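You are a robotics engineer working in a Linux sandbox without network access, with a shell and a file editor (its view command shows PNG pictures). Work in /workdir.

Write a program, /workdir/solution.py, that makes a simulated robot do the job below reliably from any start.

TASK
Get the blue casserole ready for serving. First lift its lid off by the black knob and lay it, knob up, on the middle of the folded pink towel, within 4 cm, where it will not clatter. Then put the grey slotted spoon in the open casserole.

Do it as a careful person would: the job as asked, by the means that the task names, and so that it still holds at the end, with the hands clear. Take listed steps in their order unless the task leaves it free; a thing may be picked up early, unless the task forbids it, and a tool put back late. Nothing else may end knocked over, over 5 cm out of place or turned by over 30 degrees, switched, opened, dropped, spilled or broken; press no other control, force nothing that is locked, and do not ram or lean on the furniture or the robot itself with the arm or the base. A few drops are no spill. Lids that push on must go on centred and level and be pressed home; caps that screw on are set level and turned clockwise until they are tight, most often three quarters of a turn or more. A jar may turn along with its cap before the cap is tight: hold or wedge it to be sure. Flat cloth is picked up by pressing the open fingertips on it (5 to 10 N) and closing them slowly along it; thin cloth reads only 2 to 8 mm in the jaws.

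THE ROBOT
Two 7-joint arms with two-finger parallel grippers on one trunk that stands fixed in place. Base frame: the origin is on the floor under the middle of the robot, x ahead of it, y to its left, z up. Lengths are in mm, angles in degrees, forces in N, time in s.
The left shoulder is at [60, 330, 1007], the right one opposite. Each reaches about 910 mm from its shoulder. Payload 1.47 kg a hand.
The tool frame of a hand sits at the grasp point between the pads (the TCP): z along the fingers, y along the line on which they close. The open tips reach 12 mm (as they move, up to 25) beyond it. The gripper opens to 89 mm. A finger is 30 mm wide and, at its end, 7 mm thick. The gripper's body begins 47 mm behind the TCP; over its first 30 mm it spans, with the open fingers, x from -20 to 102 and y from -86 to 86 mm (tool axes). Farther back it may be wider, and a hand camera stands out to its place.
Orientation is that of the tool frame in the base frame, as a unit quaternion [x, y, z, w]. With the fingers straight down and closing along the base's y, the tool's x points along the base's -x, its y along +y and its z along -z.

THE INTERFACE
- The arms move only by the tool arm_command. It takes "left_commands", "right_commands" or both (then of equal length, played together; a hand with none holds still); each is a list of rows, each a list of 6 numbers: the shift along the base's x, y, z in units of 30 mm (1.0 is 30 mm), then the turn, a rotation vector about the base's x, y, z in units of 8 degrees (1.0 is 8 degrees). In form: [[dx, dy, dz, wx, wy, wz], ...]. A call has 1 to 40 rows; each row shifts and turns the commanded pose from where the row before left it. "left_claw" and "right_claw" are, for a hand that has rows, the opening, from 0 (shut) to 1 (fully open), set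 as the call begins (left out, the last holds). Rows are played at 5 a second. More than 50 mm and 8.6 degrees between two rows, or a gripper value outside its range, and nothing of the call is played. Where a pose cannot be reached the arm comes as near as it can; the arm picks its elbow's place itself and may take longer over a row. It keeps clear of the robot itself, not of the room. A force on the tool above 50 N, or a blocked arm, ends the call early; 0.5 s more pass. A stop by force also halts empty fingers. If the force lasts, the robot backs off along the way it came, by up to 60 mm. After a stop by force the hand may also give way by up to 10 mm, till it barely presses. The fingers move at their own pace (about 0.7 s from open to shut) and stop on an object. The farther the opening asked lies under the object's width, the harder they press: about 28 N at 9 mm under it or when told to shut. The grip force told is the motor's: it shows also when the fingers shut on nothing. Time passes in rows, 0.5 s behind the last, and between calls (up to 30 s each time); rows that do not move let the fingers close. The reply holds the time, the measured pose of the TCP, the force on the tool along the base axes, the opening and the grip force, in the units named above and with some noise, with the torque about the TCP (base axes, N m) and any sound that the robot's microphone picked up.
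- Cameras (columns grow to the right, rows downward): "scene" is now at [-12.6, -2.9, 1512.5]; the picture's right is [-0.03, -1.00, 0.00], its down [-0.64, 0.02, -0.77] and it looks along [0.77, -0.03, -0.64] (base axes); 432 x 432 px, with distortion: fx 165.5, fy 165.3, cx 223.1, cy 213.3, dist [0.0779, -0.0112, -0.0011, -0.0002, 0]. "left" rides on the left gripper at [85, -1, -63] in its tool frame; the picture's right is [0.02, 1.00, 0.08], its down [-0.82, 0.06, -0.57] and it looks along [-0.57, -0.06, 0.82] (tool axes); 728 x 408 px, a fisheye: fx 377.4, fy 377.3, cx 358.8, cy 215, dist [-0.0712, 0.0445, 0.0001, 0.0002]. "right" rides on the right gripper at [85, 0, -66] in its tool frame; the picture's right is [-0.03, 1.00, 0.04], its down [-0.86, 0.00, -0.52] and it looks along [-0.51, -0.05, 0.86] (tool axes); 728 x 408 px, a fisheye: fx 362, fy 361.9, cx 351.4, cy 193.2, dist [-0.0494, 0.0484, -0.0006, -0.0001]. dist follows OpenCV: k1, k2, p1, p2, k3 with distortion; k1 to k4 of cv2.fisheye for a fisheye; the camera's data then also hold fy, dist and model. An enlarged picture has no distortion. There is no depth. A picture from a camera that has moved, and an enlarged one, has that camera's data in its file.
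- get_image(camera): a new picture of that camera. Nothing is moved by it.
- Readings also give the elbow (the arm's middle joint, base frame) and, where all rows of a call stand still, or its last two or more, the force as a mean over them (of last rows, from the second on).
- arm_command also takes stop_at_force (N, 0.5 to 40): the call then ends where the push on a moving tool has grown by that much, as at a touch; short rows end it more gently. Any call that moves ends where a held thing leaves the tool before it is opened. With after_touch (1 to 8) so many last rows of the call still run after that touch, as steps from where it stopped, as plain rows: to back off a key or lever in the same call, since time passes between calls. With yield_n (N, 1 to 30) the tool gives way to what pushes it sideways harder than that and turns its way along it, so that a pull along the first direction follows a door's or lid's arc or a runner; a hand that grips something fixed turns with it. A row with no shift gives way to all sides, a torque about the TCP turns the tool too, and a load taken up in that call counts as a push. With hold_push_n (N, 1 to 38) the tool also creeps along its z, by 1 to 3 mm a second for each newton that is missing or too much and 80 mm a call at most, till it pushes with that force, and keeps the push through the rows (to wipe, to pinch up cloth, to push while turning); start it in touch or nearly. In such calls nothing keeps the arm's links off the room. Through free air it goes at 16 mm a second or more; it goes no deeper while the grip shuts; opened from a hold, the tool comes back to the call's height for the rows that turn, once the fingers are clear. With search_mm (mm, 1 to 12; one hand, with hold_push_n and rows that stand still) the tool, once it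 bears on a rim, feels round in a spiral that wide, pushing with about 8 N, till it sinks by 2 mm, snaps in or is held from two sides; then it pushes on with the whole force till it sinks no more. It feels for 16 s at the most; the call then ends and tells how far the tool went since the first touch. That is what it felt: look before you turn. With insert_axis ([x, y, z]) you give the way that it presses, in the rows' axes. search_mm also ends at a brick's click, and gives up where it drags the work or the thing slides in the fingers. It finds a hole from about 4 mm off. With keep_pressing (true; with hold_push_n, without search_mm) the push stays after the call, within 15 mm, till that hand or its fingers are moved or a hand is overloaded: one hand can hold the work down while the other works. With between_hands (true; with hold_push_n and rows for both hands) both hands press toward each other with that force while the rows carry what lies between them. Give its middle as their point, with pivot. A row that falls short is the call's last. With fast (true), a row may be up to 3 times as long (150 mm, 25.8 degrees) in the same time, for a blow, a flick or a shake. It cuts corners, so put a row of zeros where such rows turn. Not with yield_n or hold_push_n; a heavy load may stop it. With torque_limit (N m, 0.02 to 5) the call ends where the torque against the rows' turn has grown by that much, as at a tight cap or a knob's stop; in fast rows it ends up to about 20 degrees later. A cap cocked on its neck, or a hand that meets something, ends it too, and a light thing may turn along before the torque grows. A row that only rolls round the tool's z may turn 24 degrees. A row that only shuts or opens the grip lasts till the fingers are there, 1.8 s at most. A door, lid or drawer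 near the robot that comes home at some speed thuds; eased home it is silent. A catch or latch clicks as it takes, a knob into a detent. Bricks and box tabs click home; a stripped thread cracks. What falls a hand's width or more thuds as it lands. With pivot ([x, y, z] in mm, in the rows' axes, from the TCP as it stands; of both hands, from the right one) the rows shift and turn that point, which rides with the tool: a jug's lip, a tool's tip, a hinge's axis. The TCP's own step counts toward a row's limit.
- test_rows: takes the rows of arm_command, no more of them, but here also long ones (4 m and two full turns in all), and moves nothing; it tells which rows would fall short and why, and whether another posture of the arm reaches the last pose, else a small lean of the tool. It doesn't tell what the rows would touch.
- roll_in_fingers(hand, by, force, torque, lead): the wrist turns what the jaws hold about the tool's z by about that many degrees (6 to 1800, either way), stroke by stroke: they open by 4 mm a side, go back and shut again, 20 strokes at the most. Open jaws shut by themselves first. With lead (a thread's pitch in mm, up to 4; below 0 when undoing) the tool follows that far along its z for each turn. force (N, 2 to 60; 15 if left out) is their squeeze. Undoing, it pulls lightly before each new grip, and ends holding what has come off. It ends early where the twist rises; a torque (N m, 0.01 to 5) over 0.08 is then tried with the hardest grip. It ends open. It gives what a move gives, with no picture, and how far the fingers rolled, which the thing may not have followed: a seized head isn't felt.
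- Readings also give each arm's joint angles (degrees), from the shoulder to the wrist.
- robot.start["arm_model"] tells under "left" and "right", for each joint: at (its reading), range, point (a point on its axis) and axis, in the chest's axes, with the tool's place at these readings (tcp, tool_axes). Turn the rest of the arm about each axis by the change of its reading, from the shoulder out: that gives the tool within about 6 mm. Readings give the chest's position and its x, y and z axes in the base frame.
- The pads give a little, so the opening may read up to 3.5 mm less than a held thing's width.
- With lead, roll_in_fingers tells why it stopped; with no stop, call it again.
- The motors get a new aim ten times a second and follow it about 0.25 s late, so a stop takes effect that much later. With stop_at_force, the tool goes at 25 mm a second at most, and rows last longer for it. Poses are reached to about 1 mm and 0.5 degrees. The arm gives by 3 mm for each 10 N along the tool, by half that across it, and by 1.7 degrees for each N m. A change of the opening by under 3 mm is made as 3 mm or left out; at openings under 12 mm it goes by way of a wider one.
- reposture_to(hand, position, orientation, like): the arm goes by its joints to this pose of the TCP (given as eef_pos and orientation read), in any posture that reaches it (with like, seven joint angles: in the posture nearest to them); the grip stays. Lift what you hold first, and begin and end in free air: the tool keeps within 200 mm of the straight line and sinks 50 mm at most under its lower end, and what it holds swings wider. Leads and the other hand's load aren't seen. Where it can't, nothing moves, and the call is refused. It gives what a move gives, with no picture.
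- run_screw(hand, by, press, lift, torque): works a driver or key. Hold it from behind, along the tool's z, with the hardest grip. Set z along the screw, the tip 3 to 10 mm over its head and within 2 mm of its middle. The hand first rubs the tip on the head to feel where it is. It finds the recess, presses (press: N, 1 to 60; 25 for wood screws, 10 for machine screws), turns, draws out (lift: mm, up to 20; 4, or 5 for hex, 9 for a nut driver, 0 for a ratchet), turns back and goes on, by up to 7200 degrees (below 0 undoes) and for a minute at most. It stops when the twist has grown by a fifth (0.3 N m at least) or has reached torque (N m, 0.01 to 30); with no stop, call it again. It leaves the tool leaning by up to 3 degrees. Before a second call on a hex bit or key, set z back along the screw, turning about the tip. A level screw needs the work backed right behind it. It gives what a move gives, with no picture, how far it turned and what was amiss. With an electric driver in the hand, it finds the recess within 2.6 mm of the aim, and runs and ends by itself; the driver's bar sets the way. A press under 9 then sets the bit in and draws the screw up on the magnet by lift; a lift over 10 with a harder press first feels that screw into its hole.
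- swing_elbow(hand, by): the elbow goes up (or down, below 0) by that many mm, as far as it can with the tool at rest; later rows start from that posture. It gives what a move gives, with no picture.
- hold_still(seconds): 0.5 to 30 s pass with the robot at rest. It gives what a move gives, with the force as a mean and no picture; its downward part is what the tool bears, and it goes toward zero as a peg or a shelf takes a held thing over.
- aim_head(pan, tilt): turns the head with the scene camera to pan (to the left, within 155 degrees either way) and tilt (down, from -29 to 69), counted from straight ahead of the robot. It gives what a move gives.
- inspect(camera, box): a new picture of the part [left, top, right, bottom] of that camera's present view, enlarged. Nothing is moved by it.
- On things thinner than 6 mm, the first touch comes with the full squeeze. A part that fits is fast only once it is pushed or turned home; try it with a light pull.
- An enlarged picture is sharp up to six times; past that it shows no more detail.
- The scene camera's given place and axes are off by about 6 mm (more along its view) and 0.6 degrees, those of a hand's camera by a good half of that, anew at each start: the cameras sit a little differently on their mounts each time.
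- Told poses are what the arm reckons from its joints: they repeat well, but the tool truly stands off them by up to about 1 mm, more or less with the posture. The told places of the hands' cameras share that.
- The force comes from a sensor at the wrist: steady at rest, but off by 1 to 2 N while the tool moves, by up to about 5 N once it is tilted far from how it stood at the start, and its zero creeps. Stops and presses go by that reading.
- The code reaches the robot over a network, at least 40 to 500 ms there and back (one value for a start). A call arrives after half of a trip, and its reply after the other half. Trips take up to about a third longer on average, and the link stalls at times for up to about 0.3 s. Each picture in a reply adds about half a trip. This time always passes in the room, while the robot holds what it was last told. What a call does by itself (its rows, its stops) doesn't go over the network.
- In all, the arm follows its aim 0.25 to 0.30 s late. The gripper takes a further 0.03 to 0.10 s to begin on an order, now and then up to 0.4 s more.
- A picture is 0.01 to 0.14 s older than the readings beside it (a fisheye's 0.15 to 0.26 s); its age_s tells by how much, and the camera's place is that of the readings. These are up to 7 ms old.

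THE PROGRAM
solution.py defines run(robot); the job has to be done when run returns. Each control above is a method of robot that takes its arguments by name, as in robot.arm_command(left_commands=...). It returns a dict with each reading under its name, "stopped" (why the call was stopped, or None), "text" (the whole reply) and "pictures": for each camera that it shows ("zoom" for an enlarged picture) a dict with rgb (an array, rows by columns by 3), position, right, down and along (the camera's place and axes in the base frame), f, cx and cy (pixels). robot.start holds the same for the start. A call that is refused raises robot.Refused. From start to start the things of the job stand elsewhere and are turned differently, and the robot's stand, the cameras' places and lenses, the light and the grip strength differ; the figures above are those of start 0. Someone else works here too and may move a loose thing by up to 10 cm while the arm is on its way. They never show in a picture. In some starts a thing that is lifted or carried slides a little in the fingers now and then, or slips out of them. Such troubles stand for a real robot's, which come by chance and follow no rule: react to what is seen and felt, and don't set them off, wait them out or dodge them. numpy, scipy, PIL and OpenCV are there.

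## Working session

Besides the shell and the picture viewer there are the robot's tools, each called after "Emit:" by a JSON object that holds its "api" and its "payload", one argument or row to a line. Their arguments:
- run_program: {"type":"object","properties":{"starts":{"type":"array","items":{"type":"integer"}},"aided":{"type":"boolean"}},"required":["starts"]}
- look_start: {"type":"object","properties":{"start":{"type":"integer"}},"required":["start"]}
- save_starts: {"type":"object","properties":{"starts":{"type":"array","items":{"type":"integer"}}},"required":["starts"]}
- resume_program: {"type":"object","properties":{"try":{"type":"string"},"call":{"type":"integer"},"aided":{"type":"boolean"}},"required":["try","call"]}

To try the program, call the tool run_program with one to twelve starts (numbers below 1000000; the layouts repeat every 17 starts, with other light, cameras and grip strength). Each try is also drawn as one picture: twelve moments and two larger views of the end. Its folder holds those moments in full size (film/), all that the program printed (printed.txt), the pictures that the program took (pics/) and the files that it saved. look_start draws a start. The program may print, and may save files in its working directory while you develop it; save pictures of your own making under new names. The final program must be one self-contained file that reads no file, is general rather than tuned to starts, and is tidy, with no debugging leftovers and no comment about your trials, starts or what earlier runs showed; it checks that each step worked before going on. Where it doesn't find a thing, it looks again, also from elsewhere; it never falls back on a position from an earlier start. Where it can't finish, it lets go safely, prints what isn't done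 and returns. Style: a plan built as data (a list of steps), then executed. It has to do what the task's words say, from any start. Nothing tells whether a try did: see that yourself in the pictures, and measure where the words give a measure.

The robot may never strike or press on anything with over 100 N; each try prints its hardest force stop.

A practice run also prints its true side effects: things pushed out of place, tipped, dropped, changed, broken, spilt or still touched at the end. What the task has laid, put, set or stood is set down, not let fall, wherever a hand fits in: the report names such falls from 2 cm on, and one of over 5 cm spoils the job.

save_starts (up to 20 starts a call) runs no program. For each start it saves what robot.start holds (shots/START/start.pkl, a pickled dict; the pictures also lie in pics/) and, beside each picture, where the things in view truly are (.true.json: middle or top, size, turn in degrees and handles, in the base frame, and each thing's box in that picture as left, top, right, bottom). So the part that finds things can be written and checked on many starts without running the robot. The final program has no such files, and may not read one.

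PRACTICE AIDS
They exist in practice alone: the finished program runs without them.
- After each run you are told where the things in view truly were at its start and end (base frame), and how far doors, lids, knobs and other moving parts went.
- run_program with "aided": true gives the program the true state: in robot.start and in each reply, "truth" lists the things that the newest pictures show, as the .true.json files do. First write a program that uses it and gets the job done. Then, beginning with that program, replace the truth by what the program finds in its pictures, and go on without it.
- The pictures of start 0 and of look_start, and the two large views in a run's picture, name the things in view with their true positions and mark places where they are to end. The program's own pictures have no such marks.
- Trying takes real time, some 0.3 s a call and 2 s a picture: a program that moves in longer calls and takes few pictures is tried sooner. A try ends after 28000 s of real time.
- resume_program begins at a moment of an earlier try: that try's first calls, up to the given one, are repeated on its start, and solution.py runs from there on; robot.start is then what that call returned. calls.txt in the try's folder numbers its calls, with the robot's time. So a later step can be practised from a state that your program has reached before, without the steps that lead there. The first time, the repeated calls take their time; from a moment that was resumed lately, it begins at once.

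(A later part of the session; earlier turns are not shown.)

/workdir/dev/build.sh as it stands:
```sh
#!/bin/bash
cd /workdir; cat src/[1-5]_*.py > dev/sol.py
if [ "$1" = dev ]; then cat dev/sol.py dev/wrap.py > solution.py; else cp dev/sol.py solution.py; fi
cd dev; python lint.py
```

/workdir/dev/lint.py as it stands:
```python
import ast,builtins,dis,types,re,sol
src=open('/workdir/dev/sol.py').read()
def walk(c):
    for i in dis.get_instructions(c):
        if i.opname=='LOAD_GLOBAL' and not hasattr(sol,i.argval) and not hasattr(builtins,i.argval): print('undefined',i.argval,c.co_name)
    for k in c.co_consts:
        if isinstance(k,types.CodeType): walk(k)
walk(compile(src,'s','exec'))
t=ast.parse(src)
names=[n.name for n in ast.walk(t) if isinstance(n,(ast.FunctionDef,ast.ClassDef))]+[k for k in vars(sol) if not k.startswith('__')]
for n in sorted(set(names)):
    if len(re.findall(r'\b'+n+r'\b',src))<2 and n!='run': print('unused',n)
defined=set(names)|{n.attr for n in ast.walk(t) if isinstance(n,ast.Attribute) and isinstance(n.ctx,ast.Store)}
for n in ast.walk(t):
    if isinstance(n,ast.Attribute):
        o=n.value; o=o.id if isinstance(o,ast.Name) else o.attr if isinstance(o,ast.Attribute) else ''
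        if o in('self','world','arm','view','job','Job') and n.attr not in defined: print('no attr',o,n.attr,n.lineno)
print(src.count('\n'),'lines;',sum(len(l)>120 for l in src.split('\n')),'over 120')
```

```bash
cd /workdir && cat src/3_arm.py src/4_plan.py
```

```text
# ---------------------------------------------------------------- arms

def finger_reach(opening):
    """How far the finger tips stand beyond the TCP; they swing forward as they close."""
    return np.sqrt(55.0 ** 2 - (opening / 2 - 9.0) ** 2) - 30.0


def lowest_tip(axes, opening):
    """How far the lowest corner of the finger tips lies under the TCP."""
    return (np.abs(axes[..., 2, 0]) * FINGER_HALF + np.abs(axes[..., 2, 1]) * (opening / 2 + 7)
            - axes[..., 2, 2] * finger_reach(opening))


def finger_boxes(opening):
    inner = opening / 2 - 3
    return [np.array(list(product((-17, 17), (side * inner, side * (inner + thick)), span)), float)
            for side in (-1, 1) for thick, span in ((20, (-30, finger_reach(opening) + 2)), (55, (-60, -20)))]


def hand_balls(opening):
    """The middles of balls that cover a hand and its wrist, in the tool frame. Fingers come first."""
    pairs = [(opening / 2 + 3, 6), (opening / 2 + 8, -20), (opening / 2 + 24, -55), (20, -92), (10, -135)]
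    singles = [(0, -180), (0, -215), (0, -250), (87, -68), (62, -105), (-45, -135)]
    return np.array([(0, side * y, z) for y, z in pairs for side in (-1, 1)] + [(x, 0, z) for x, z in singles])


HAND_RADII = np.append(np.repeat([12, 16, 18, 33, 42], 2), [44, 46, 48, 23, 14, 22])


class Arm:
    """One arm: its readings, a model of its joints, and its moves."""

    def __init__(self, robot, side, readings):
        self.robot, self.side, self.readings = robot, side, readings
        model, chest = robot.start["arm_model"][side], np.array(robot.start["chest position"])
        self.zero, self.limits = np.array(model["at"]), np.array(model["range"])
        self.points, self.hinges = np.array(model["point"]) + chest, unit(np.array(model["axis"]))
        self.zero_tool = pose(np.array(model["tcp"]) + chest, np.array(model["tool_axes"]).T)
        self.shoulder = self.points[0]
        self.home_yaw = None        # set once it is in its working posture
        self.empty_force = 0.0

    @property
    def tool(self):
        return pose(self.reading("eef_pos"), Rotation.from_quat(self.reading("orientation")).as_matrix())

    @property
    def joints(self):
        return self.reading("joint angles")

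    @property
    def opening(self):
        return float(self.reading("gripper_width"))

    def reading(self, name):
        return np.array(self.readings[f"{self.side}_{name}"], float)

    def forward(self, joints):
        """The tool's pose, and each joint's place and axis, at these joint angles."""
        axes, shift, places, hinges = np.eye(3), np.zeros(3), [], []
        for point, hinge, angle in zip(self.points, self.hinges, np.radians(joints - self.zero)):
            places.append(axes @ point + shift)
            hinges.append(axes @ hinge)
            axes = axes @ cv2.Rodrigues(hinge * angle)[0]
            shift = places[-1] - axes @ point
        return pose(shift, axes) @ self.zero_tool, np.array(places), np.array(hinges)

    def solve(self, joints, goal):
        """The joint angles that reach the goal with the least change, or None."""
        for _ in range(25):
            tool, places, hinges = self.forward(joints)
            error = np.append((goal - tool)[:3, 3] / 300, cv2.Rodrigues(goal[:3, :3] @ tool[:3, :3].T)[0])
            if length(error) < 2e-3:
                within = np.all((joints > self.limits[:, 0] + 4) & (joints < self.limits[:, 1] - 4))
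                return joints if within and length(places[5] - self.shoulder) < ARM_SPAN else None
            rates = np.vstack([np.cross(hinges, tool[:3, 3] - places).T / 300, hinges.T])
            change = rates.T @ np.linalg.solve(rates @ rates.T + 1e-3 * np.eye(6), error)
            joints = joints + np.degrees(change) * min(1.0, 0.3 / np.abs(change).max())
        return None

    def trace(self, path):
        """The joint angles along a path from the present pose, or None where the arm can't follow it."""
        postures = [self.joints]
        for a, b in zip([self.tool] + path, path):
            count = int(np.ceil(strides(a, b, 40, 12)))
            for i in range(1, count + 1):
                postures.append(self.solve(postures[-1], between(a, b, i / count)))
                if postures[-1] is None:
                    return None
        return postures[1:]

    def strain(self, tools):
        """For tool poses, roughly: the distance from shoulder to wrist, and the last joint's angle."""
        to_wrist = tools[..., :3, 3] - WRIST_BACK * tools[..., :3, 2] - self.shoulder
        x, y, z = np.moveaxis(np.einsum("...i,...ij->...j", to_wrist, tools[..., :3, :3]), -1, 0)
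        elbow_side = x - 0.3 * length(to_wrist) * tools[..., 2, 0]
        return np.hypot(z, np.hypot(x, y) - WRIST_ASIDE), np.degrees(np.arctan2(y, elbow_side))

    def balls(self, joints, opening):
        """Balls that cover the hand and the arm: middles and radii."""
        tool, places, _ = self.forward(joints)
        links = np.concatenate([np.linspace(places[5], places[3], 7), np.linspace(places[3], places[0], 5)[1:]])
        return np.vstack([placed(tool, hand_balls(opening)), links]), np.append(HAND_RADII, np.linspace(55, 85, len(links)))

    def command(self, rows, opening=None, **options):
        if opening is not None:
            options[f"{self.side}_claw"] = opening / FULL_OPENING
        self.readings.update(self.robot.arm_command(**{f"{self.side}_commands": rows}, **options))
        return self.readings["stopped"]

    def rows(self, path, pace, eased):
        """Rows along a path, pace mm each at most, starting and ending softly if eased."""
        path = [self.tool] + path
        marks = np.cumsum([0] + [strides(a, b, pace, min(7.5, 0.35 * pace)) for a, b in zip(path, path[1:])])
        count = int(np.ceil(marks[-1])) + (2 if eased and marks[-1] > 0.3 else 0)
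        speeds = np.array([min(i + 1, count - i, 3) if eased else 1 for i in range(count)])
        poses = [path[0]]
        for mark in np.cumsum(speeds) / speeds.sum() * marks[-1]:
            i = min(np.searchsorted(marks, mark), len(path) - 1)
            poses.append(between(path[i - 1], path[i], (mark - marks[i - 1]) / (marks[i] - marks[i - 1])))
        steps = [difference(a, b) for a, b in zip(poses, poses[1:])]
        return [np.append(shift / 30, turn / 8).tolist() for shift, turn in steps]

    def move(self, path, pace=25.0, opening=None):
        """Follows the path to its end."""
        if self.trace(path) is None:
            raise Setback(f"the {self.side} arm can't reach along its way")
        rows = self.rows(path, pace, eased=True) + [[0.0] * 6]
        for first in range(0, len(rows), 40):
            stopped = self.command(rows[first:first + 40], opening)
            if stopped:
                raise Setback(stopped) if "left the tool" in stopped else Knock(stopped)
        if strides(self.tool, path[-1], 8, 4) > 1:
            raise Setback(f"the {self.side} arm fell short")

    def travel(self, goal, opening=None):
        """Crosses free air. Where the straight way fails, the hand is drawn in or rolled the other way round."""
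        half = between(self.tool, goal, 0.5)
        inward = heading(bearing(self.shoulder - half[:3, 3]))
        paths = ([pose(inward * by) @ half @ pose(axes=turned(roll)), goal] for roll in (0, 180) for by in (0, 50, 100))
        self.move(next((path for path in paths if self.trace(path) is not None), [goal]), opening=opening)

    def feel(self, goal, force, pace=1.5):
        """Creeps toward the goal and tells whether it touched something on the way."""
        rows = self.rows([goal], pace, eased=False)
        return any(self.command(rows[first:first + 40], stop_at_force=force) for first in range(0, len(rows), 40))

    def rest(self, opening=None):
        """Stands still for a moment, while the fingers move to an opening if one is given."""
        self.command([[0.0] * 6] * (3 if opening is None else 5), opening)

    def load(self):
        """The weight that the hand bears."""
        self.rest()
        return self.empty_force - self.reading("contact_force")[2]

    def tare(self):
        self.rest()
        self.empty_force = self.reading("contact_force")[2]

    def short_of(self, goal):
        return length(goal[:3, 3] - self.tool[:3, 3])

    def rise_to(self, height):
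        """Goes straight up toward that height, as far as it can."""
        for rise in np.arange(height - self.tool[2, 3], 3, -15):
            if self.trace([raised(self.tool, rise)]) is not None:
                self.move([raised(self.tool, rise)], pace=18)
                return

    def outstretched(self, yaw, distance, table):
        return pose(at_height(self.shoulder + heading(yaw) * distance, table + HOME_HEIGHT), hand_axes(yaw, VIEW_TILT))

    def home(self, table):
        return self.outstretched(self.home_yaw, HOME_DISTANCE[self.side], table)

    def deploy(self, yaw, distance, table):
        """Takes up the working posture: elbow over the line to the hand, camera on the far side."""
        goal = self.outstretched(yaw, distance, table)
        joints = self.solve(np.array([yaw * self.hinges[0, 2], -10, 0, 110, 0, 45, 0]), goal)
        self.readings.update(self.robot.reposture_to(
            hand=self.side, position=goal[:3, 3].tolist(),
            orientation=Rotation.from_matrix(goal[:3, :3]).as_quat().tolist(), like=joints.tolist()))
        if self.readings["stopped"]:
            raise Knock(self.readings["stopped"])

    def viewpoint(self, target, world):
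        """A tool pose whose camera looks down at the target, as steeply as the arm's reach and the shelf allow."""
        yaw, height = bearing(target - self.shoulder), world.table + VIEW_HEIGHT
        for tilt in np.arange(VIEW_TILT, 75, 3):
            camera = at_height(target - heading(yaw) * (height - target[2]) * np.tan(np.radians(tilt - VIEW_TILT)), height)
            tool = pose(camera, hand_axes(yaw, tilt)) @ pose(-CAMERA_PLACE)
            if self.strain(tool)[0] < ARM_SPAN - 18 and world.depth(camera) < world.wall - 150:
                break
        return tool


# ---------------------------------------------------------------- what is known of the worktop

class World:
    """Where things were last seen."""

    def __init__(self):
        self.pot = None             # the middle of its foot
        self.pot_yaw = 0.0
        self.radius = USUAL_RADIUS
        self.covered = True         # till the lid is first lifted
        self.lid = None             # a pose in the middle of the knob's head, z along the lid's axis
        self.towel = None
        self.spoon = None
        self.spoon_depth = 0.0      # the farthest back that it has been seen to reach
        self.clutter = cKDTree(np.zeros((0, 2)))

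    @property
    def table(self):
        return self.pot[2]

    @property
    def rim(self):
        return self.table + RIM_HEIGHT * self.radius

    @property
    def scale(self):
        return self.radius / SPOON_RADIUS

    @property
    def knob(self):
        return self.lid[:3, 3]

    @property
    def wall(self):
        """The depth up to which there surely is no wall: it stands behind all that lies on the worktop."""
        return max(self.depth(np.array([self.pot, self.towel.middle])).max() + self.radius, self.spoon_depth) + 45

    def depth(self, points):
        """How far back points lie; the robot faces the worktop across the casserole."""
        return points @ heading(bearing(self.pot))

    def note_closed_pot(self, foot, radius):
        self.pot, self.radius, self.lid = foot, radius, pose(foot + UP * KNOB_HEIGHT * radius)

    def shift_lid(self, shift):
        self.lid, self.pot = pose(shift) @ self.lid, self.pot + shift * self.covered

    def shift_heights(self, by):
        self.pot, self.lid = self.pot + UP * by, raised(self.lid, by)
        self.towel = self.towel._replace(middle=self.towel.middle + UP * by)

    def note_spoon(self, spoon):
        self.spoon, self.spoon_depth = spoon, max(self.spoon_depth, self.depth(spoon_balls(spoon)[0]).max())

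    def note_clutter(self, overhead, front):
        self.clutter = cKDTree(find_clutter(overhead, front, self))

    def pot_tubes(self):
        """Upright tubes that cover the pot and its handles: (middle, inner radius, outer radius, top)."""
        ears = np.array([[x, y, 0] for x in (-1.13, 1.13) for y in (-0.24, 0, 0.24)]) * self.radius
        return [(self.pot, 0.94 * self.radius, self.radius, self.rim)] + [
            (ear, 0, 0.14 * self.radius, self.rim - 5) for ear in placed(pose(self.pot, turned(self.pot_yaw)), ears)]

    def tubes(self):
        knob, towel = self.knob, self.towel.middle
        return self.pot_tubes() + [(knob, 0, self.radius, knob[2] - 25), (knob, 0, 22, knob[2] + 7), (towel, 0, 135, towel[2])]

    def gaps(self, middles, radii, tubes):
        """The free distance from each ball to the tubes, the clutter and the wall."""
        spans = [(np.maximum(apart(middles, middle) - outer, inner - apart(middles, middle)), top)
                 for middle, inner, outer, top in tubes]
        spans.append((self.clutter.query(middles[..., :2], distance_upper_bound=200)[0], self.table + CLUTTER_HEIGHT))
        gaps = [np.hypot(np.maximum(level, 0), np.maximum(middles[..., 2] - top, 0)) for level, top in spans]
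        return np.min(gaps + [self.wall - self.depth(middles)], axis=0) - radii

    def hand_room(self, middles, radii):
        """The least free distance round a hand's balls; the fingers may come down to the worktop."""
        over_table = (middles[..., 2] - radii - self.table)[..., 4:].min(axis=-1)
        return np.minimum(self.gaps(middles, radii, self.tubes())[..., 2:].min(axis=-1), over_table)

    def lid_spot(self):
        """The point nearest the towel's middle over which the lid comes down clear of everything."""
        shifts = np.array([[x, y, 0] for x, y in product(range(-30, 31, 2), repeat=2) if np.hypot(x, y) <= 30])
        spots = self.towel.middle + shifts
        room = self.gaps(spots, self.radius, self.pot_tubes())
        return spots[np.argmax(np.minimum(room, 14) - 0.4 * length(shifts))]

    def lid_height(self):
        """How high the knob has to be for the lid to pass over what lies between it and the towel."""
        spot = self.lid_spot()
        way = np.linspace(at_height(self.knob, spot[2]), spot, 8)
        free = self.gaps(way, self.radius, self.pot_tubes()).min() > 3
        return (spot[2] if free else self.rim) + LID_DEPTH * self.radius + 24

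    def lid_on_towel(self):
        over = self.knob[2] - LID_DEPTH * self.radius - self.towel.middle[2]
        return apart(self.knob, self.towel.middle) < 33 and abs(over) < 18 and slant(self.lid) < 12

    def in_pot(self, spoon):
        bowl = spoon[:3, 3] + spoon[:3, 0] * BOWL_MIDDLE * self.scale
        return apart(bowl, self.pot) < 0.85 * self.radius and bowl[2] < self.rim - 45

    def spoon_lies_flat(self):
        return slant(self.spoon) < 6 and self.spoon[2, 3] < self.table + GRIP_HEIGHT + 14


# ---------------------------------------------------------------- planning the hold on the knob

def facing(lid, arm):
    """The lid's frame, turned about its axis so that x points away from the arm's shoulder."""
    return lid @ pose(axes=turned(bearing((lid[:3, 3] - arm.shoulder) * [1, 1, 0] @ lid[:3, :3])))


def knob_hold(world, arm):
    """The tool's pose in the lid's frame, as upright as lets the arm reach over lid and towel."""
    height = world.rim + LID_DEPTH * world.radius + 45
    ends = np.array([facing(pose(at_height(place, height)), arm) for place in (world.knob, world.towel.middle)]
                    + [raised(facing(world.lid, arm), 45)])
    for tilt in range(20, 56, 3):
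        axes, sine, cosine = hand_axes(0, tilt), np.sin(np.radians(tilt)), np.cos(np.radians(tilt))
        pinch = [-3, 0, finger_reach(KNOB_WIDTH * world.radius) - (16 - 12 * sine) / cosine]
        hold = pose(-axes @ pinch, axes)
        if arm.strain(ends @ hold)[0].max() < ARM_SPAN - 18:
            break
    return hold


# ---------------------------------------------------------------- planning the spoon's way

Hold = namedtuple("Hold", "tool width balls cost")
Carry = namedtuple("Carry", "arm hold across down room cost")


def spoon_holds():
    """Holds in the spoon's frame. Upright ones on the grip, near the balance, cost least."""
    on_grip = [(along, width, 0, cost) for along, width, cost in ((40, 21, 0), (15, 23.5, 0.7), (-10, 25, 3), (-35, 25, 10))]
    on_shaft = [(along, 9.5, lean, cost + abs(lean) / 2)
                for along, cost in ((85, 2), (115, 4), (145, 8)) for lean in (-12, 0, 12)]
    for (along, width, lean, cost), tilt, flip in product(on_grip + on_shaft, np.arange(-52.5, 53, 7.5), (0, 180)):
        axes = turned(roll=lean) @ hand_axes(0, tilt) @ turned(flip)
        pinch = axes @ [np.clip(-axes[2, 0] * 25, -10, 10), 0, finger_reach(width) - 5]
        tool = pose([along - pinch[0], -pinch[1], lowest_tip(axes, width) + 1 - GRIP_HEIGHT], axes)
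        balls = placed(tool, hand_balls(width + SPOON_PLAY))
        if np.min((balls[:, 2] - HAND_RADII)[4:]) > 18:
            yield Hold(tool, width, balls, cost + (max(abs(tilt) - 15, 0) / 12) ** 2)


HOLDS = Hold(*map(np.array, zip(*spoon_holds())))
EVERY_HOLD = np.arange(len(HOLDS.cost))


def crowding(room):
    return (np.maximum(28 - room, 0) / 6) ** 2


def hand_costs(world, arm, holds, spoons):
    """For each of these holds and each pose of the spoon: how awkward it is; infinite if out of reach."""
    tools = spoons[None] @ HOLDS.tool[holds, None]
    stretch, twist = arm.strain(tools)
    wrist = tools[..., 2, 3] - WRIST_BACK * tools[..., 2, 2] - world.table
    fine = (stretch < ARM_SPAN - 3) & (stretch > 200) & (np.abs(twist) < 172) & (wrist < WRIST_HEIGHT)
    costs = (np.maximum(stretch - 600, 0) / 20) ** 2 + (np.maximum(330 - stretch, 0) / 40) ** 2 + (twist / 120) ** 2
    i, j = np.nonzero(fine)
    costs[fine] += crowding(world.hand_room(placed(spoons[j], HOLDS.balls[holds][i]), HAND_RADII))
    return np.where(fine, costs, np.inf)


def carry_height(world):
    return world.rim + 55


def freed(world):
    """The spoon just off its support and, on the worktop, drawn out from under the pot's handles and the lid."""
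    shifts = np.vstack([np.zeros(3)] + [CIRCLE * far for far in range(10, 71, 10) if world.spoon_lies_flat()])
    spoons = np.array([pose(shift + UP * 14) @ world.spoon for shift in shifts])
    room = world.gaps(*spoon_balls(spoons), world.tubes()).min(axis=1)
    return spoons[np.argmax(np.minimum(room, 14) - 0.15 * length(shifts))]


def lifted(world, spoon, slope=0.0):
    """The spoon over the rim, its bowl straight above where it was, and no steeper than that slope."""
    foot, (yaw, pitch, _) = placed(spoon, BOWL_FOOT[None])[0], angles(spoon)
    return pose(at_height(foot, carry_height(world)), turned(yaw, np.clip(pitch, 0, slope))) @ pose(-BOWL_FOOT)


def ways_into_pot(world):
    """The spoon's ways down to lean in the pot: from every side, level or sloping at first."""
    lift = carry_height(world) - world.table - INNER_FLOOR[1] * world.radius
    return np.array([[leaning_spoon(world, yaw, *stage) for stage in ((10, lift, sloped), (2, 20), (0, 0))]
                     for yaw in range(0, 360, 10) for sloped in (0, 0.5, 1)])


def ways_onto_table(world):
    """The spoon's ways down to where it would lie free, within the stretch of worktop that the things span."""
    bearers = np.outer([0, BALANCE, BOWL_MIDDLE], [world.scale, 0, 0])
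    known = np.vstack([placed(world.spoon, bearers), world.pot + CIRCLE * world.radius * 0.9, world.towel.middle + CIRCLE * 80])
    hull = cv2.convexHull(np.vstack([known[:, :2], world.clutter.data]).astype(np.float32))

    def borne(points, margins):
        return all(cv2.pointPolygonTest(hull, point[:2].tolist(), True) > margin for point, margin in zip(points, margins))
    grips = level_grid(known[1], world.table + GRIP_HEIGHT, 600, 25.0).reshape(-1, 3)
    places = [pose(grip, turned(yaw)) for grip in grips if borne([grip], [-6]) for yaw in range(0, 360, 12)]
    places = np.array([place for place in places if borne(placed(place, bearers), (-6, 35, -6))]).reshape(-1, 4, 4)
    free = world.gaps(*spoon_balls(places), world.tubes()).min(axis=-1) > 22
    return np.array([[lifted(world, place), raised(place, 20), place] for place in places[free]]).reshape(-1, 3, 4, 4)


def ways_over(world, end):
    """The ways of the spoon up from its place and across to end, the shorter turn first."""
    free = freed(world)
    top = lifted(world, free, slant(end))
    short = wrapped(angles(end) - angles(top))
    for turn in [short] + ([short - [np.copysign(360, short[0]), 0, 0]] if abs(short[0]) > 120 else []):
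        yield [free] + [pose(top[:3, 3] + (end - top)[:3, 3] * share, turned(*(angles(top) + turn * share)))
                        for share in np.linspace(0, 1, 4 + int(abs(turn[0]) / 20))]


def way_down_to(world, grasp):
    """The empty tool's way to a little above a grasp."""
    return [raised(grasp, max(world.rim + 70 - grasp[2, 3], 60)), raised(grasp, 45)]


def laying_costs(world, arm, holds, downs):
    """For each of these holds and each of the spoon's ways down: how awkward it is."""
    costs = np.max([hand_costs(world, arm, holds, spoons) for spoons in (downs[:, 0], downs[:, 2], raised(downs[:, 2], 40))], axis=0)
    room = world.gaps(*spoon_balls(downs), []).min(axis=(1, 2))
    return costs + crowding(room) + 1.5 * (1 - downs[:, 0, :3, 0] @ world.spoon[:3, 0])


def onward_costs(world, arm, downs):
    """For each of the spoon's ways onto the table: how awkward it is to take it from there into the pot."""
    costs = HOLDS.cost + laying_costs(world, arm, EVERY_HOLD, ways_into_pot(world)).min(axis=1)
    holds = np.argsort(costs)[:24]
    picking = np.maximum(hand_costs(world, arm, holds, downs[:, 0]), hand_costs(world, arm, holds, downs[:, 2]))
    return (costs[holds, None] + picking).min(axis=0)


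def tried_on_model(world, cost, arm, hold, down, holding):
    """The Carry with that hold and way down, or None if the arm's model can't follow it."""
    grasp = world.spoon @ HOLDS.tool[hold]
    approach = [] if holding else way_down_to(world, grasp) + [grasp]
    for across in ways_over(world, down[0]):
        postures = arm.trace(approach + [spoon @ HOLDS.tool[hold] for spoon in across + down])
        if postures is not None:
            room = min(world.gaps(*spoon_balls(np.array(across[2:])), []).min(),
                       *(world.hand_room(*arm.balls(joints, HOLDS.width[hold] + SPOON_PLAY)) for joints in postures))
            return Carry(arm, hold, across, down, room, cost + crowding(room + 12)) if room > LEAST_ROOM else None
    return None


def best_carry(world, choices, downs, holding=False):
    """The best Carry, or None. Each choice has an arm, holds, and their costs for each way down."""
    options = [(row[way], arm, hold, list(downs[way])) for arm, holds, costs in choices
               for hold, row in zip(holds, costs) for way in np.argsort(row)[:20 if holding else 4]]
    carries = []
    for option in sorted(options, key=lambda option: option[0])[:24]:
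        if option[0] < min((carry.cost for carry in carries), default=np.inf):
            carries += filter(None, [tried_on_model(world, *option, holding)])
    return min(carries, key=lambda carry: carry.cost, default=None)


def plan_carry(world, handicaps):
    """Which arm takes the spoon, and how: into the pot or, if that is too awkward, to a handier place first."""
    stages, picks = np.array([world.spoon] + [lifted(world, freed(world), slope) for slope in (0, 30)]), []
    for arm, handicap in handicaps.items():
        low, level, sloping = hand_costs(world, arm, EVERY_HOLD, stages).T
        costs = handicap + HOLDS.cost + np.maximum(low, np.minimum(level, sloping))
        holds = np.flatnonzero(costs < costs.min() + DETOUR_COST)
        picks.append((arm, holds, costs[holds, None]))

    def best(downs, extra):
        return best_carry(world, [(arm, holds, costs + laying_costs(world, arm, holds, downs) + extra)
                                  for arm, holds, costs in picks], downs)
    direct = best(ways_into_pot(world), 0)
    if direct and direct.cost < DETOUR_COST:
        return direct
    downs = ways_onto_table(world)
    detour = best(downs, DETOUR_COST + np.min([onward_costs(world, arm, downs) for arm in handicaps], axis=0))
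    return min(filter(None, [direct, detour]), key=lambda carry: carry.cost, default=None)


def plan_route(world, carry):
    """The Carry of the spoon that is now in the hand, toward the pot as it stands now."""
    to_pot = slant(carry.down[-1]) > 5
    downs = ways_into_pot(world) if to_pot else np.array([carry.down])
    return best_carry(world, [(carry.arm, [carry.hold], laying_costs(world, carry.arm, [carry.hold], downs))], downs, True)
```

```bash
cd /workdir && cat src/5_job.py; cat dev/drop.py; cat dev/wrap.py
```

```text
# ---------------------------------------------------------------- the job

class Job:
    """The robot's looks and actions. A check tells whether a step's aim is met; an action works toward it."""

    def __init__(self, robot):
        self.robot, self.readings = robot, dict(robot.start)
        self.arms = [Arm(robot, side, self.readings) for side in ("left", "right")]
        self.world = World()
        self.scene = robot.start["pictures"]["scene"]
        self.offsets = {camera: np.zeros(3) for camera in ("scene", "left", "right")}   # from their told places
        self.sweeps = iter([(25, 0), (-50, 0), (25, -12)])
        self.gauge = None                   # the camera that the heights were measured with
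        self.arm = None                     # the arm at work
        self.hold = None                    # its tool's pose in the frame of what it holds
        self.origin = None                  # its tool's pose where it took that up
        self.fallen = False                 # whether that slipped out and has yet to be set down properly
        self.carry = None                   # the plan for the spoon
        self.misses = []                    # the hand's balls wherever it failed to take the spoon
        self.knocks = 0

    # -------- looking

    def look(self, camera):
        picture = self.robot.get_image(camera=camera)["pictures"][camera]
        return View(picture, camera, self.arms, self.offsets[camera], self.world)

    def glance(self, target, half):
        """An enlarged picture from the scene camera, so many mm to each side of the target."""
        whole = View(self.scene, "scene", [], self.offsets["scene"], self.world)
        corners = whole.pixels(target + CIRCLE * half)
        middle, reach = (corners.max(axis=0) + corners.min(axis=0)) / 2, np.ptp(corners, axis=0).max() / 2
        box = np.clip([middle - reach, middle + reach], 0, whole.size).astype(int).ravel().tolist()
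        picture = self.robot.inspect(camera="scene", box=box)["pictures"]["zoom"]
        return View(picture, "scene", self.arms, self.offsets["scene"], self.world)

    def look_down(self, target, aside=0.0):
        """Takes the working hand's camera over the target for a picture."""
        self.arm.travel(self.arm.viewpoint(target, self.world) @ pose([0, aside, 0]), FULL_OPENING)
        return self.look(self.arm.side)

    def look_twice(self, target):
        return [self.look_down(target, aside) for aside in (40, -40)]

    def lookouts(self, likely):
        """Places to look at: the likely one, then others about the pot, each with the nearer arm at work."""
        yield likely
        frame = pose(at_height(self.world.pot, likely[2]), turned(bearing(self.world.pot)))
        others = placed(frame, np.array(list(product((0, -170), (-270, 0, 270), [0]))))
        for place in sorted(others, key=lambda place: apart(place, likely)):
            self.employ(self.nearest_arm(place))
            yield place

    def pot_moved(self, views):
        """Follows the open pot, by the first view that shows it, and tells whether it has been moved."""
        world = self.world
        for view in views:
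            foot = find_open_pot(view, world)
            if foot is not None:
                moved = apart(foot, world.pot) > 6 + 0.03 * length(foot - view.place)
                if moved:
                    world.pot = foot
                    world.pot_yaw = find_pot_yaw(view, world)
                return moved
        return False

    def towel_moved(self, views):
        """Follows the towel, and tells whether it has been moved. The lid may hide most of it."""
        world = self.world
        towel, before = find_towel(views, world.table, world.towel), towel_support(views, world.towel)
        if towel is None:
            if before < -4000:
                raise Setback("the towel isn't to be seen")
            return False
        moved = apart(towel.middle, world.towel.middle) > 15 and towel_support(views, towel) > before + 1800
        if moved:
            world.towel = towel
        return moved

    def pot_or_towel_moved(self, others=()):
        front = self.glance((self.world.pot + self.world.towel.middle) / 2, 400)
        return self.pot_moved([front]) | self.towel_moved([front, *others])

    # -------- the arms

    def things_sighted(self):
        views = [self.look(camera) for camera in ("scene", "left", "right")]
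        self.scene, found = views[0].data, find_closed_pot(views)
        if found is not None:
            self.world.note_closed_pot(*found)
            self.world.towel = find_towel(views, self.world.table)
        return self.world.towel is not None

    def look_elsewhere(self):
        turn, nod = next(self.sweeps)
        pan, tilt = self.readings["head pan, tilt"]
        self.readings.update(self.robot.aim_head(pan=pan + turn, tilt=tilt + nod))
        for arm in self.arms:
            arm.move([arm.tool @ pose(axes=turned(-turn))])

    def useful_arms(self):
        return [arm for arm in self.arms if abs(bearing(self.world.pot - arm.shoulder)) < 48]

    def arms_deployed(self):
        return all(arm.home_yaw is not None for arm in self.useful_arms())

    def deploy_arms(self):
        world = self.world
        worker = self.nearest_arm(world.pot, world.towel.middle)
        for arm in sorted(self.useful_arms(), key=lambda arm: arm is worker):
            home_yaw = max(bearing(world.pot), 4.0)
            if arm is worker:
                arm.deploy(bearing(world.pot - arm.shoulder), min(apart(world.pot, arm.shoulder) - 30, 590), world.table)
            else:
                arm.deploy(home_yaw, HOME_DISTANCE[arm.side], world.table)
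            arm.home_yaw = home_yaw

    def nearest_arm(self, *places):
        """The arm for these places; the one at work keeps it unless the other is clearly nearer."""
        return min(self.useful_arms(), key=lambda arm: apart(np.array(places), arm.shoulder).max() - 20 * (arm is self.arm))

    def employ(self, arm):
        """Hands the work to this arm; the other gets out of its way."""
        if self.arm not in (None, arm):
            self.go_home()
        self.arm = arm

    def go_home(self):
        self.arm.travel(self.arm.home(self.world.table))

    def hands_clear(self):
        return strides(self.arm.tool, self.arm.home(self.world.table), 20, 10) < 1

    def withdraw(self):
        """Opens the fingers from a hold and takes the hand straight up, clear of everything."""
        if self.hold is not None:
            self.arm.rest(min(1.2 * self.arm.opening + SPOON_PLAY, FULL_OPENING))
            self.hold = None
        self.arm.rise_to(self.world.table + CLEAR_HEIGHT)

    def put_back(self):
        """Sets what the hand holds down where it came from."""
        arm = self.arm
        if apart(arm.tool[:3, 3], self.origin[:3, 3]) > 15:
            arm.rise_to(self.world.table + CLEAR_HEIGHT + 40)
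            arm.move([raised(self.origin, max(self.world.rim + 70 - self.origin[2, 3], 30))], CARRY_PACE)
        arm.feel(raised(self.origin, -3), 6, pace=4)

    def let_go(self):
        """After a setback, leaves the hand empty and clear of everything."""
        if self.arm is not None:
            if self.hold is not None and self.arm.opening > EMPTY_WIDTH:
                try:
                    self.put_back()
                except Setback:
                    self.arm.feel(raised(self.arm.tool, self.world.table - self.arm.tool[2, 3]), 5, pace=4)
            self.withdraw()

    def take(self, hold, width, slack):
        self.hold, self.origin = hold, self.arm.tool
        self.arm.rest(0.0)
        if abs(self.arm.opening - width) > slack:
            raise Setback(f"the fingers stand {self.arm.opening:.0f} mm apart instead of {width:.0f}")

    @contextmanager
    def holding(self, thing):
        """Keeps track of the lid or the spoon through moves of the hand, and checks that it is still held."""
        try:
            yield
        finally:
            setattr(self.world, thing, self.arm.tool @ np.linalg.inv(self.hold))
            if self.arm.opening < EMPTY_WIDTH:
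                self.fallen = True
                raise Setback(f"the {thing} has slipped out of the fingers")

    # -------- the lid

    def locate_lid(self):
        world = self.world
        for near in self.lookouts(world.knob):
            views = self.look_twice(near)
            knob = find_knob(views, near, world.radius)
            if knob is None:
                continue
            world.lid, radius = lid_fit(views, knob, world.radius, level=world.covered)
            if world.covered:
                world.note_closed_pot(knob - UP * KNOB_HEIGHT * radius, radius)
                world.pot_yaw, self.gauge = find_pot_yaw(views[0], world), self.arm.side
            return views
        raise Setback("the lid's knob isn't to be seen")

    def locate_towel(self):
        world = self.world
        for near in self.lookouts(world.towel.middle):
            overhead = self.look_down(near)
            towel = find_towel([overhead], world.table, sized=True)
            if towel is None:
                continue
            world.towel, front = towel, self.glance((world.pot + towel.middle) / 2, 400)
            self.offsets["scene"] += view_error(front, world)
            world.note_clutter(overhead, self.glance(towel.middle, 400))
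            return
        raise Setback("the towel isn't to be seen")

    def lid_on_towel(self):
        world = self.world
        self.employ(self.nearest_arm(world.knob, world.towel.middle))
        views = self.locate_lid()
        if world.covered:
            self.locate_towel()
        else:
            self.pot_or_towel_moved(views[1:])
        return world.lid_on_towel() and not self.fallen

    def correct_heights(self, by):
        """A touch has shown that things stand so much higher than they were measured."""
        self.world.shift_heights(by)
        for camera in ("scene", self.gauge):
            self.offsets[camera] += UP * by

    def reach_for_knob(self):
        self.employ(self.nearest_arm(self.world.knob, self.world.towel.middle))
        arm, world, self.fallen = self.arm, self.world, False
        for _ in range(4):
            arm.move([facing(world.lid, arm) @ raised(knob_hold(world, arm), 45)], opening=KNOB_OPENING)
            view = self.look(arm.side)
            spot = spot_knob(view, world.knob, world.knob[2])
            knob = None if spot is None else knob_fit([view], world.radius, spot)
            if knob is None:
                raise Setback("the knob isn't under the hand")
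            shift = knob - world.knob
            world.shift_lid(shift)
            if length(shift) < 9:
                return
        raise Setback("the knob doesn't stay in its place")

    def grip_knob(self):
        arm, world = self.arm, self.world
        lid, hold = facing(world.lid, arm), knob_hold(world, arm)
        arm.move([lid @ raised(hold, 38)])
        arm.tare()
        if arm.feel(lid @ raised(hold, 6), 8, pace=4) and arm.short_of(lid @ hold) > 17:
            raise Setback("the fingers met something above the knob")
        if not arm.feel(lid @ raised(hold, -28), 4):
            raise Setback("the fingers didn't meet the lid")
        arm.move([pose(lid[:3, 2] * DOME_GAP) @ arm.tool])
        self.take(hold, KNOB_WIDTH * world.radius, 8)
        if world.covered:
            self.correct_heights((arm.tool - lid @ hold)[2, 3])

    def lid_to(self, place):
        """The tool's pose that has the held lid level, its knob at the place."""
        return facing(pose(place), self.arm) @ self.hold

    def lift_lid(self):
        arm, world = self.arm, self.world
        world.covered = False
        dip = world.radius * np.sin(np.radians(slant(world.lid)))
        with self.holding("lid"):
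            arm.move([raised(arm.tool, max(world.lid_height() - world.knob[2], 15) + dip)], pace=10)
            if arm.load() < 4:
                raise Setback("the hand doesn't bear the lid")
        with self.holding("lid"):
            arm.move([self.lid_to(world.knob)], pace=10)

    def carry_lid(self):
        world = self.world
        self.pot_or_towel_moved()
        for _ in range(3):
            height = max(world.knob[2], world.lid_height())
            with self.holding("lid"):
                self.arm.move([self.lid_to(at_height(place, height)) for place in (world.knob, world.lid_spot())], CARRY_PACE)
            if not self.pot_or_towel_moved():
                return
        raise Setback("the towel doesn't stay in its place")

    def lay_lid(self):
        arm, world = self.arm, self.world
        laid = self.lid_to(world.lid_spot() + UP * LID_DEPTH * world.radius)
        with self.holding("lid"):
            touched = arm.feel(raised(laid, 15), 6, pace=5) or arm.feel(raised(laid, -20), 5, pace=2)
            if not touched or arm.short_of(laid) > 30:
                raise Setback("the lid didn't come down on the towel")
            for _ in range(10):
                if arm.load() < 2:
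                    break
                arm.move([raised(arm.tool, -2.5)])
        self.withdraw()

    # -------- the spoon

    def sight_spoon(self):
        """Roughly where the spoon lies, from where the cameras are; failing that, the pot's free side."""
        world = self.world
        for view in [self.look(arm.side) for arm in self.useful_arms()] + [self.glance(world.pot, 520)]:
            spoon = best_spoon([view], lying_guesses([view], world.pot), 0.6)
            if spoon is not None:
                return spoon_middle(spoon)
        beside = placed(pose(world.pot, turned(bearing(world.pot))), np.array([[-90, -250, 0], [-90, 250, 0]]))
        return max(beside, key=lambda place: apart(place, world.towel.middle))

    def spoon_from_above(self, near):
        """Looks down at a place. Returns the spoon, or None, and the views."""
        views = self.look_twice(near)
        self.pot_moved(views)
        return find_spoon(views, near), views

    def locate_spoon(self):
        world = self.world
        likely = self.sight_spoon() if world.spoon is None else spoon_middle(world.spoon)
        if world.spoon is None:
            self.employ(self.nearest_arm(likely))
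        for near in self.lookouts(likely):
            spoon, views = self.spoon_from_above(near)
            if spoon is not None and apart(spoon_middle(spoon), near) > 110:
                self.employ(self.nearest_arm(spoon_middle(spoon)))
                spoon, views = self.spoon_from_above(spoon_middle(spoon))
            if spoon is not None:
                world.note_spoon(spoon)
                return views
        raise Setback("the spoon isn't to be seen")

    def spoon_in_pot(self):
        world = self.world
        views = self.locate_spoon()
        if world.in_pot(world.spoon) and not self.fallen:
            return True
        world.note_clutter(views[1], self.glance(spoon_middle(world.spoon), 450))
        if world.spoon_lies_flat():
            flat = pose(at_height(world.spoon[:3, 3], world.table + GRIP_HEIGHT), turned(bearing(world.spoon[:3, 0])))
            self.offsets[self.arm.side] += (flat - world.spoon)[:3, 3]
            world.spoon = flat
        return False

    def choose_hold(self):
        self.fallen = False
        balls = placed(self.world.spoon, HOLDS.balls)
        doubts = sum(4 * np.exp(-(length(balls - miss).max(axis=1) / 45) ** 2) for miss in self.misses)
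        self.carry = plan_carry(self.world, {arm: doubts + 3 * (arm is not self.arm) for arm in self.useful_arms()})
        if self.carry is None:
            raise Setback("there is no safe hold on the spoon")
        self.misses.append(balls[self.carry.hold])
        self.employ(self.carry.arm)

    def reach_for_spoon(self):
        arm, world, hold = self.arm, self.world, self.carry.hold
        high, low = way_down_to(world, world.spoon @ HOLDS.tool[hold])
        arm.move([high], CARRY_PACE, opening=HOLDS.width[hold] + SPOON_PLAY)
        if arm.feel(low, 6, pace=5):
            raise Setback("the hand met something beside the spoon")
        view = self.look(arm.side)
        spoon = spoon_fit([view], world.spoon)
        shift = (spoon - world.spoon)[:3, 3] @ spoon[:3, :2]
        if not spoon_shows(view, spoon, shaded=True) or np.any(np.abs(shift) > [20, 13]):
            raise Setback("the spoon isn't under the hand")
        world.spoon = spoon

    def grip_spoon(self):
        arm, world, hold = self.arm, self.world, self.carry.hold
        grasp = world.spoon @ HOLDS.tool[hold]
        arm.move([raised(grasp, 38)])
        if arm.feel(raised(grasp, 8), 6, pace=4):
            raise Setback("the fingers met something above the spoon")
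        if not world.spoon_lies_flat():
            arm.feel(raised(grasp, -6), 4)
        elif arm.feel(raised(grasp, -12), 4):
            arm.move([raised(arm.tool, 2.5)])
        self.take(HOLDS.tool[hold], HOLDS.width[hold], 5)
        self.misses.pop()

    def move_spoon(self, way, pace):
        with self.holding("spoon"):
            self.arm.move([spoon @ self.hold for spoon in way], pace)

    def carry_spoon(self):
        self.carry = plan_route(self.world, self.carry) or self.carry
        for _ in range(3):
            self.move_spoon(self.carry.across, CARRY_PACE)
            if not self.pot_moved([self.look(self.arm.side), self.glance(self.world.pot, 300)]):
                return
            self.carry = plan_route(self.world, self.carry)
            if self.carry is None:
                break
        raise Setback("the spoon can't follow the casserole to where it has been moved")

    def set_spoon_down(self):
        *above, laid = self.carry.down
        self.move_spoon(above, 12)
        with self.holding("spoon"):
            touched = self.arm.feel(raised(laid, -14) @ self.hold, 3)
        if not touched and self.pot_moved([self.glance(self.world.pot, 300)]):
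            raise Setback("the spoon didn't come to rest")
        self.withdraw()


Step = namedtuple("Step", "aim check actions attempts")

LAY_LID = [Job.reach_for_knob, Job.grip_knob, Job.lift_lid, Job.carry_lid, Job.lay_lid]
PUT_SPOON = [Job.choose_hold, Job.reach_for_spoon, Job.grip_spoon, Job.carry_spoon, Job.set_spoon_down]

PLAN = [
    Step("find the casserole and the towel", Job.things_sighted, [Job.look_elsewhere], 3),
    Step("bring the arms into their working posture", Job.arms_deployed, [Job.deploy_arms], 2),
    Step("lay the lid on the middle of the towel", Job.lid_on_towel, LAY_LID, 8),
    Step("put the spoon in the casserole", Job.spoon_in_pot, PUT_SPOON, 12),
    Step("see that the lid is still on the towel", Job.lid_on_towel, LAY_LID, 3),
    Step("take the hands clear", Job.hands_clear, [Job.go_home], 2),
]


def achieve(step, job):
    """Repeats the step's actions until its check passes, and tells whether it did."""
    troubles = (Setback, job.robot.Refused)
    for attempt in range(step.attempts + 1):
        try:
            if step.check(job):
                return True
            for action in step.actions if attempt < step.attempts else []:
                action(job)
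        except troubles as trouble:
            print(f"Setback while trying to {step.aim}: {trouble}")
            job.knocks += isinstance(trouble, Knock)
            try:
                job.let_go()
            except troubles as second:
                print(f"Setback while letting go: {second}")
            if job.knocks > 1:
                break
    return False


def run(robot):
    job = Job(robot)
    for done, step in enumerate(PLAN):
        if not achieve(step, job):
            print("Not done: " + "; ".join(step.aim for step in PLAN[done:]))
            return
    print("Done: the lid lies on the towel and the spoon is in the casserole.")

# ======== fault injection for practice: open the fingers part way through a carry
_DONE=set(); _cmd=Arm.command
def _which():
    import inspect
    return {f.function for f in inspect.stack(0)}
def _dropping(s,rows,opening=None,**o):
    w=_JOB[0].world
    key=min(_FAULTS,key=lambda k:np.hypot(k[0]-_T['casserole']['centre'][0],k[1]-_T['casserole']['centre'][1]))
    for fn,share in zip(('carry_lid','carry_spoon'),_FAULTS[key]):
        if share and fn not in _DONE and len(rows)>8 and fn in _which():
            _DONE.add(fn); L('DROP',fn,share)
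            _cmd(s,rows[:max(1,int(round(share*len(rows))))]); _cmd(s,[[0.0]*6]*4,60.0)
            if fn=='carry_lid': _cmd(s,[[0,0,.5,0,0,0]]*3)
            _cmd(s,[[0.0]*6]*5,0.0)
            return 'the held thing left the tool'
    return _cmd(s,rows,opening,**o)
Arm.command=_dropping


# ======== development wrapper
import pickle as _pk, time as _tm, traceback as _tb, builtins as _bi, functools as _ft
_log=open('log.txt','w'); _T={}; _N=[0]; _VIEWS=[]
def L(*a): _bi.print(*a,file=_log,flush=True)
def print(*a): L('##',*a); _bi.print(*a)
def I(v,n=0): return None if v is None else '('+','.join('%.*f'%(n,x) for x in np.ravel(v))+')'
class _Proxy:
    def __init__(s,r): s._r=r; s.start=r.start; s.Refused=r.Refused; s._note(r.start)
    def _note(s,rep):
        for t in rep.get('truth') or []: _T[t['name']]=t
    def __getattr__(s,name):
        f=getattr(s._r,name)
        def call(**kw):
            _N[0]+=1
            rep=f(**kw); s._note(rep)
            if name in('arm_command','reposture_to'):
                h='left' if 'left_commands' in kw or kw.get('hand')=='left' else 'right'
                extra=[x for x in rep['text'].split('\n') if x and not x.startswith(('left_','right_','chest','head','time_s','stop'))]
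                L('   ',_N[0],'t%.1f'%rep['time_s'],h[0],'n%d'%len(kw.get(h+'_commands',[])),kw.get('stop_at_force',''),I(rep[h+'_eef_pos'],1),'q',I(rep[h+'_joint angles']),'el',I(rep[h+'_elbow']),'F',I(rep[h+'_contact_force'],1),'T',I(rep[h+'_wrist_torque'],2),'w',rep[h+'_gripper_width'],rep['stopped'] or '',extra or '')
            else: L('   ',_N[0],name,kw)
            return rep
        return call
def _state(job):
    w=job.world; out=[]
    if w.pot is not None: out+=['pot',I(w.pot),'R%.1f'%w.radius,'y%d'%w.pot_yaw,'knob',I(w.knob),'sl%.0f'%slant(w.lid)]
    if w.towel: out+=['towel',I(w.towel.middle),'y%.0f'%w.towel.yaw,I(w.towel.size)]
    if w.spoon is not None: out+=['spoon',I(w.spoon[:3,3]),I(Rotation.from_matrix(w.spoon[:3,:3]).as_euler('ZYX',degrees=True))]
    L('      EST ',*out,'off',*[I(o) for o in job.offsets.values()])
    if _T:
        g=lambda n,k:_T.get(n,{}).get(k)
        L('      TRUE','pot',I(g('casserole','centre')[:2]),g('casserole','foot_top_z')[0],'R',g('casserole lid','size')[0]/2,'y',g('casserole','yaw'),'knob',I(g('casserole lid','handles')),'sl',g('casserole lid','tilt'),'towel',I(g('folded hand towel','centre')),'y',g('folded hand towel','yaw'),'spoon',I(g('slotted spoon','handles')),g('slotted spoon','yaw'),g('slotted spoon','tilt'),g('slotted spoon','foot_top_z'))
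def _wrap(f):
    @_ft.wraps(f)
    def g(job,*a,**k):
        L('>>',f.__name__); t0=_tm.process_time()
        try:
            r=f(job,*a,**k); L('  <',f.__name__,r if isinstance(r,(bool,np.bool_)) else '','cpu %.1f'%(_tm.process_time()-t0)); return r
        finally: _state(job)
    return g
for _n in('let_go',):
    if hasattr(Job,_n): setattr(Job,_n,_wrap(getattr(Job,_n)))
PLAN=[s._replace(check=_wrap(s.check),actions=[_wrap(a) for a in s.actions]) for s in PLAN]
def _brief(r):
    if r is None or isinstance(r,(bool,np.bool_,int,float)): return r
    if isinstance(r,np.ndarray) and r.shape==(4,4): return 'spoon %s %s'%(I(r[:3,3],1),I(Rotation.from_matrix(r[:3,:3]).as_euler('ZYX',degrees=True),1))
    if isinstance(r,Towel): return 'towel %s y%.0f %s'%(I(r.middle),r.yaw,I(r.size))
    if isinstance(r,Carry): return 'carry %s cost %.0f room %.0f hold %s %s rest %s end %s yaw %.0f'%(r.arm.side,r.cost,r.room,I(HOLDS.tool[r.hold,:3,3]),I(np.degrees(np.arcsin(HOLDS.tool[r.hold,[0,2],[2,1]]))),slant(r.down[-1])<5,I(r.down[-1][:3,3]),bearing(r.down[-1][:3,0]))
    if isinstance(r,np.ndarray): return I(r,1) if r.size<8 else r.shape
    return [_brief(x) for x in r]
def _spy(n):
    f=globals()[n]
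    def g(*a,**k):
        t0=_tm.process_time(); r=f(*a,**k); x=''
        if n in('find_spoon','best_spoon') and r is not None: x='score %.2f'%spoon_scores(a[0],[r])[0]
        L('      .',n,_brief(r),x,'cpu %.1f'%(_tm.process_time()-t0)); return r
    globals()[n]=g
for _n in('find_open_pot','find_towel','knob_fit','find_spoon','best_spoon','plan_carry','plan_route','spoon_in_hand'):
    if _n in globals(): _spy(_n)
_vi=View.__init__
def _vinit(s,picture,camera,arms,offset,world):
    _vi(s,picture,camera,arms,offset,world)
    if arms:
        w=_JOB[0].world
        _VIEWS.append((_N[0],camera,{k:v for k,v in arms[0].readings.items() if k.startswith(('left_','right_'))},np.array(offset),{k:(tuple(v) if isinstance(v,tuple) else v) for k,v in vars(w).items()},dict(_T),_JOB[0].hold))
View.__init__=_vinit
_JOB=[None]; _ji=Job.__init__
def _jinit(s,r): _JOB[0]=s; _ji(s,r)
Job.__init__=_jinit
_run=run
def run(robot):
    try: _run(_Proxy(robot))
    except Exception: print(_tb.format_exc())
    _pk.dump(({k:v for k,v in robot.start.items() if k!='pictures'},_VIEWS),open('views.pkl','wb'))
```

```bash
cd /workdir && dev/build.sh dev && cat dev/drop.py >> solution.py && echo '_FAULTS={(631,-4):(0,1.0),(627,28):(0,0.62),(784,65):(0,0.9),(762,-32):(0,1.0)}' >> solution.py && python -c "import ast;ast.parse(open('solution.py').read())" && cat dev/lg.sh dev/sp.sh && sed -n 360,380p solution.py
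```

```text
1577 lines; 16 over 120
#!/bin/bash
# lg.sh run from to
sed -e 's/\["[a-z]* joints allow[^"]*"\]//' -e 's/ el ([^)]*)//' -e 's/ (\(left\|right\) hand): the force on the tool changed.*/ TOUCH/' -e 's/ cpu [0-9.]*//' /workdir/runs/$1/log.txt | grep -v -e get_image -e ' inspect ' | awk '!/^      (EST|TRUE)/{print;next} {k=$1; if(last[k]!=$0)print; last[k]=$0}' | cut -c1-220 | sed -n "${2:-1},${3:-\$}p"
#!/bin/bash
/workdir/dev/lg.sh $1 | awk '/>> spoon_in_pot/{f=1} f' | grep -v -e 'find_open_pot' -e find_spoon -e '^  <' | sed -e 's/\(EST\|TRUE\) .* spoon/\1 spoon/' -e 's/ off .*//' -e 's/; the commanded.*//' | sed -n "${2:-1},${3:-\$}p"
    if rough.max() < 0.52:
        return None
    return at_height(climb(lambda middle: scores(middle[None], 3)[0], guesses[np.argmax(rough)], [2, 2, 0], 1), world.table)


def find_pot_yaw(view, world):
    """The direction of the casserole's two handles, seen from above."""
    bar = np.array([[x, y, 0.8] for x in (-1.2, 1.2) for y in np.linspace(-0.22, 0.22, 7)]) * world.radius
    yaws = np.arange(0, 180, 4)
    points = np.array([placed(pose(world.pot, turned(yaw)), bar) for yaw in yaws])
    return yaws[np.argmax(view.sample((view.blue - 0.3) * view.clear, points).sum(axis=1))]


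def spot_knob(view, near, z):
    """Where a dark spot with blue round it appears on the level z, or None."""
    cell = 3.0
    grid = level_grid(near, z, 450, cell)
    clear = view.sample(view.clear, grid)
    blue = view.sample(view.blue * view.clear, grid)
    if blue.sum() * cell ** 2 < 3000:
        return None
```

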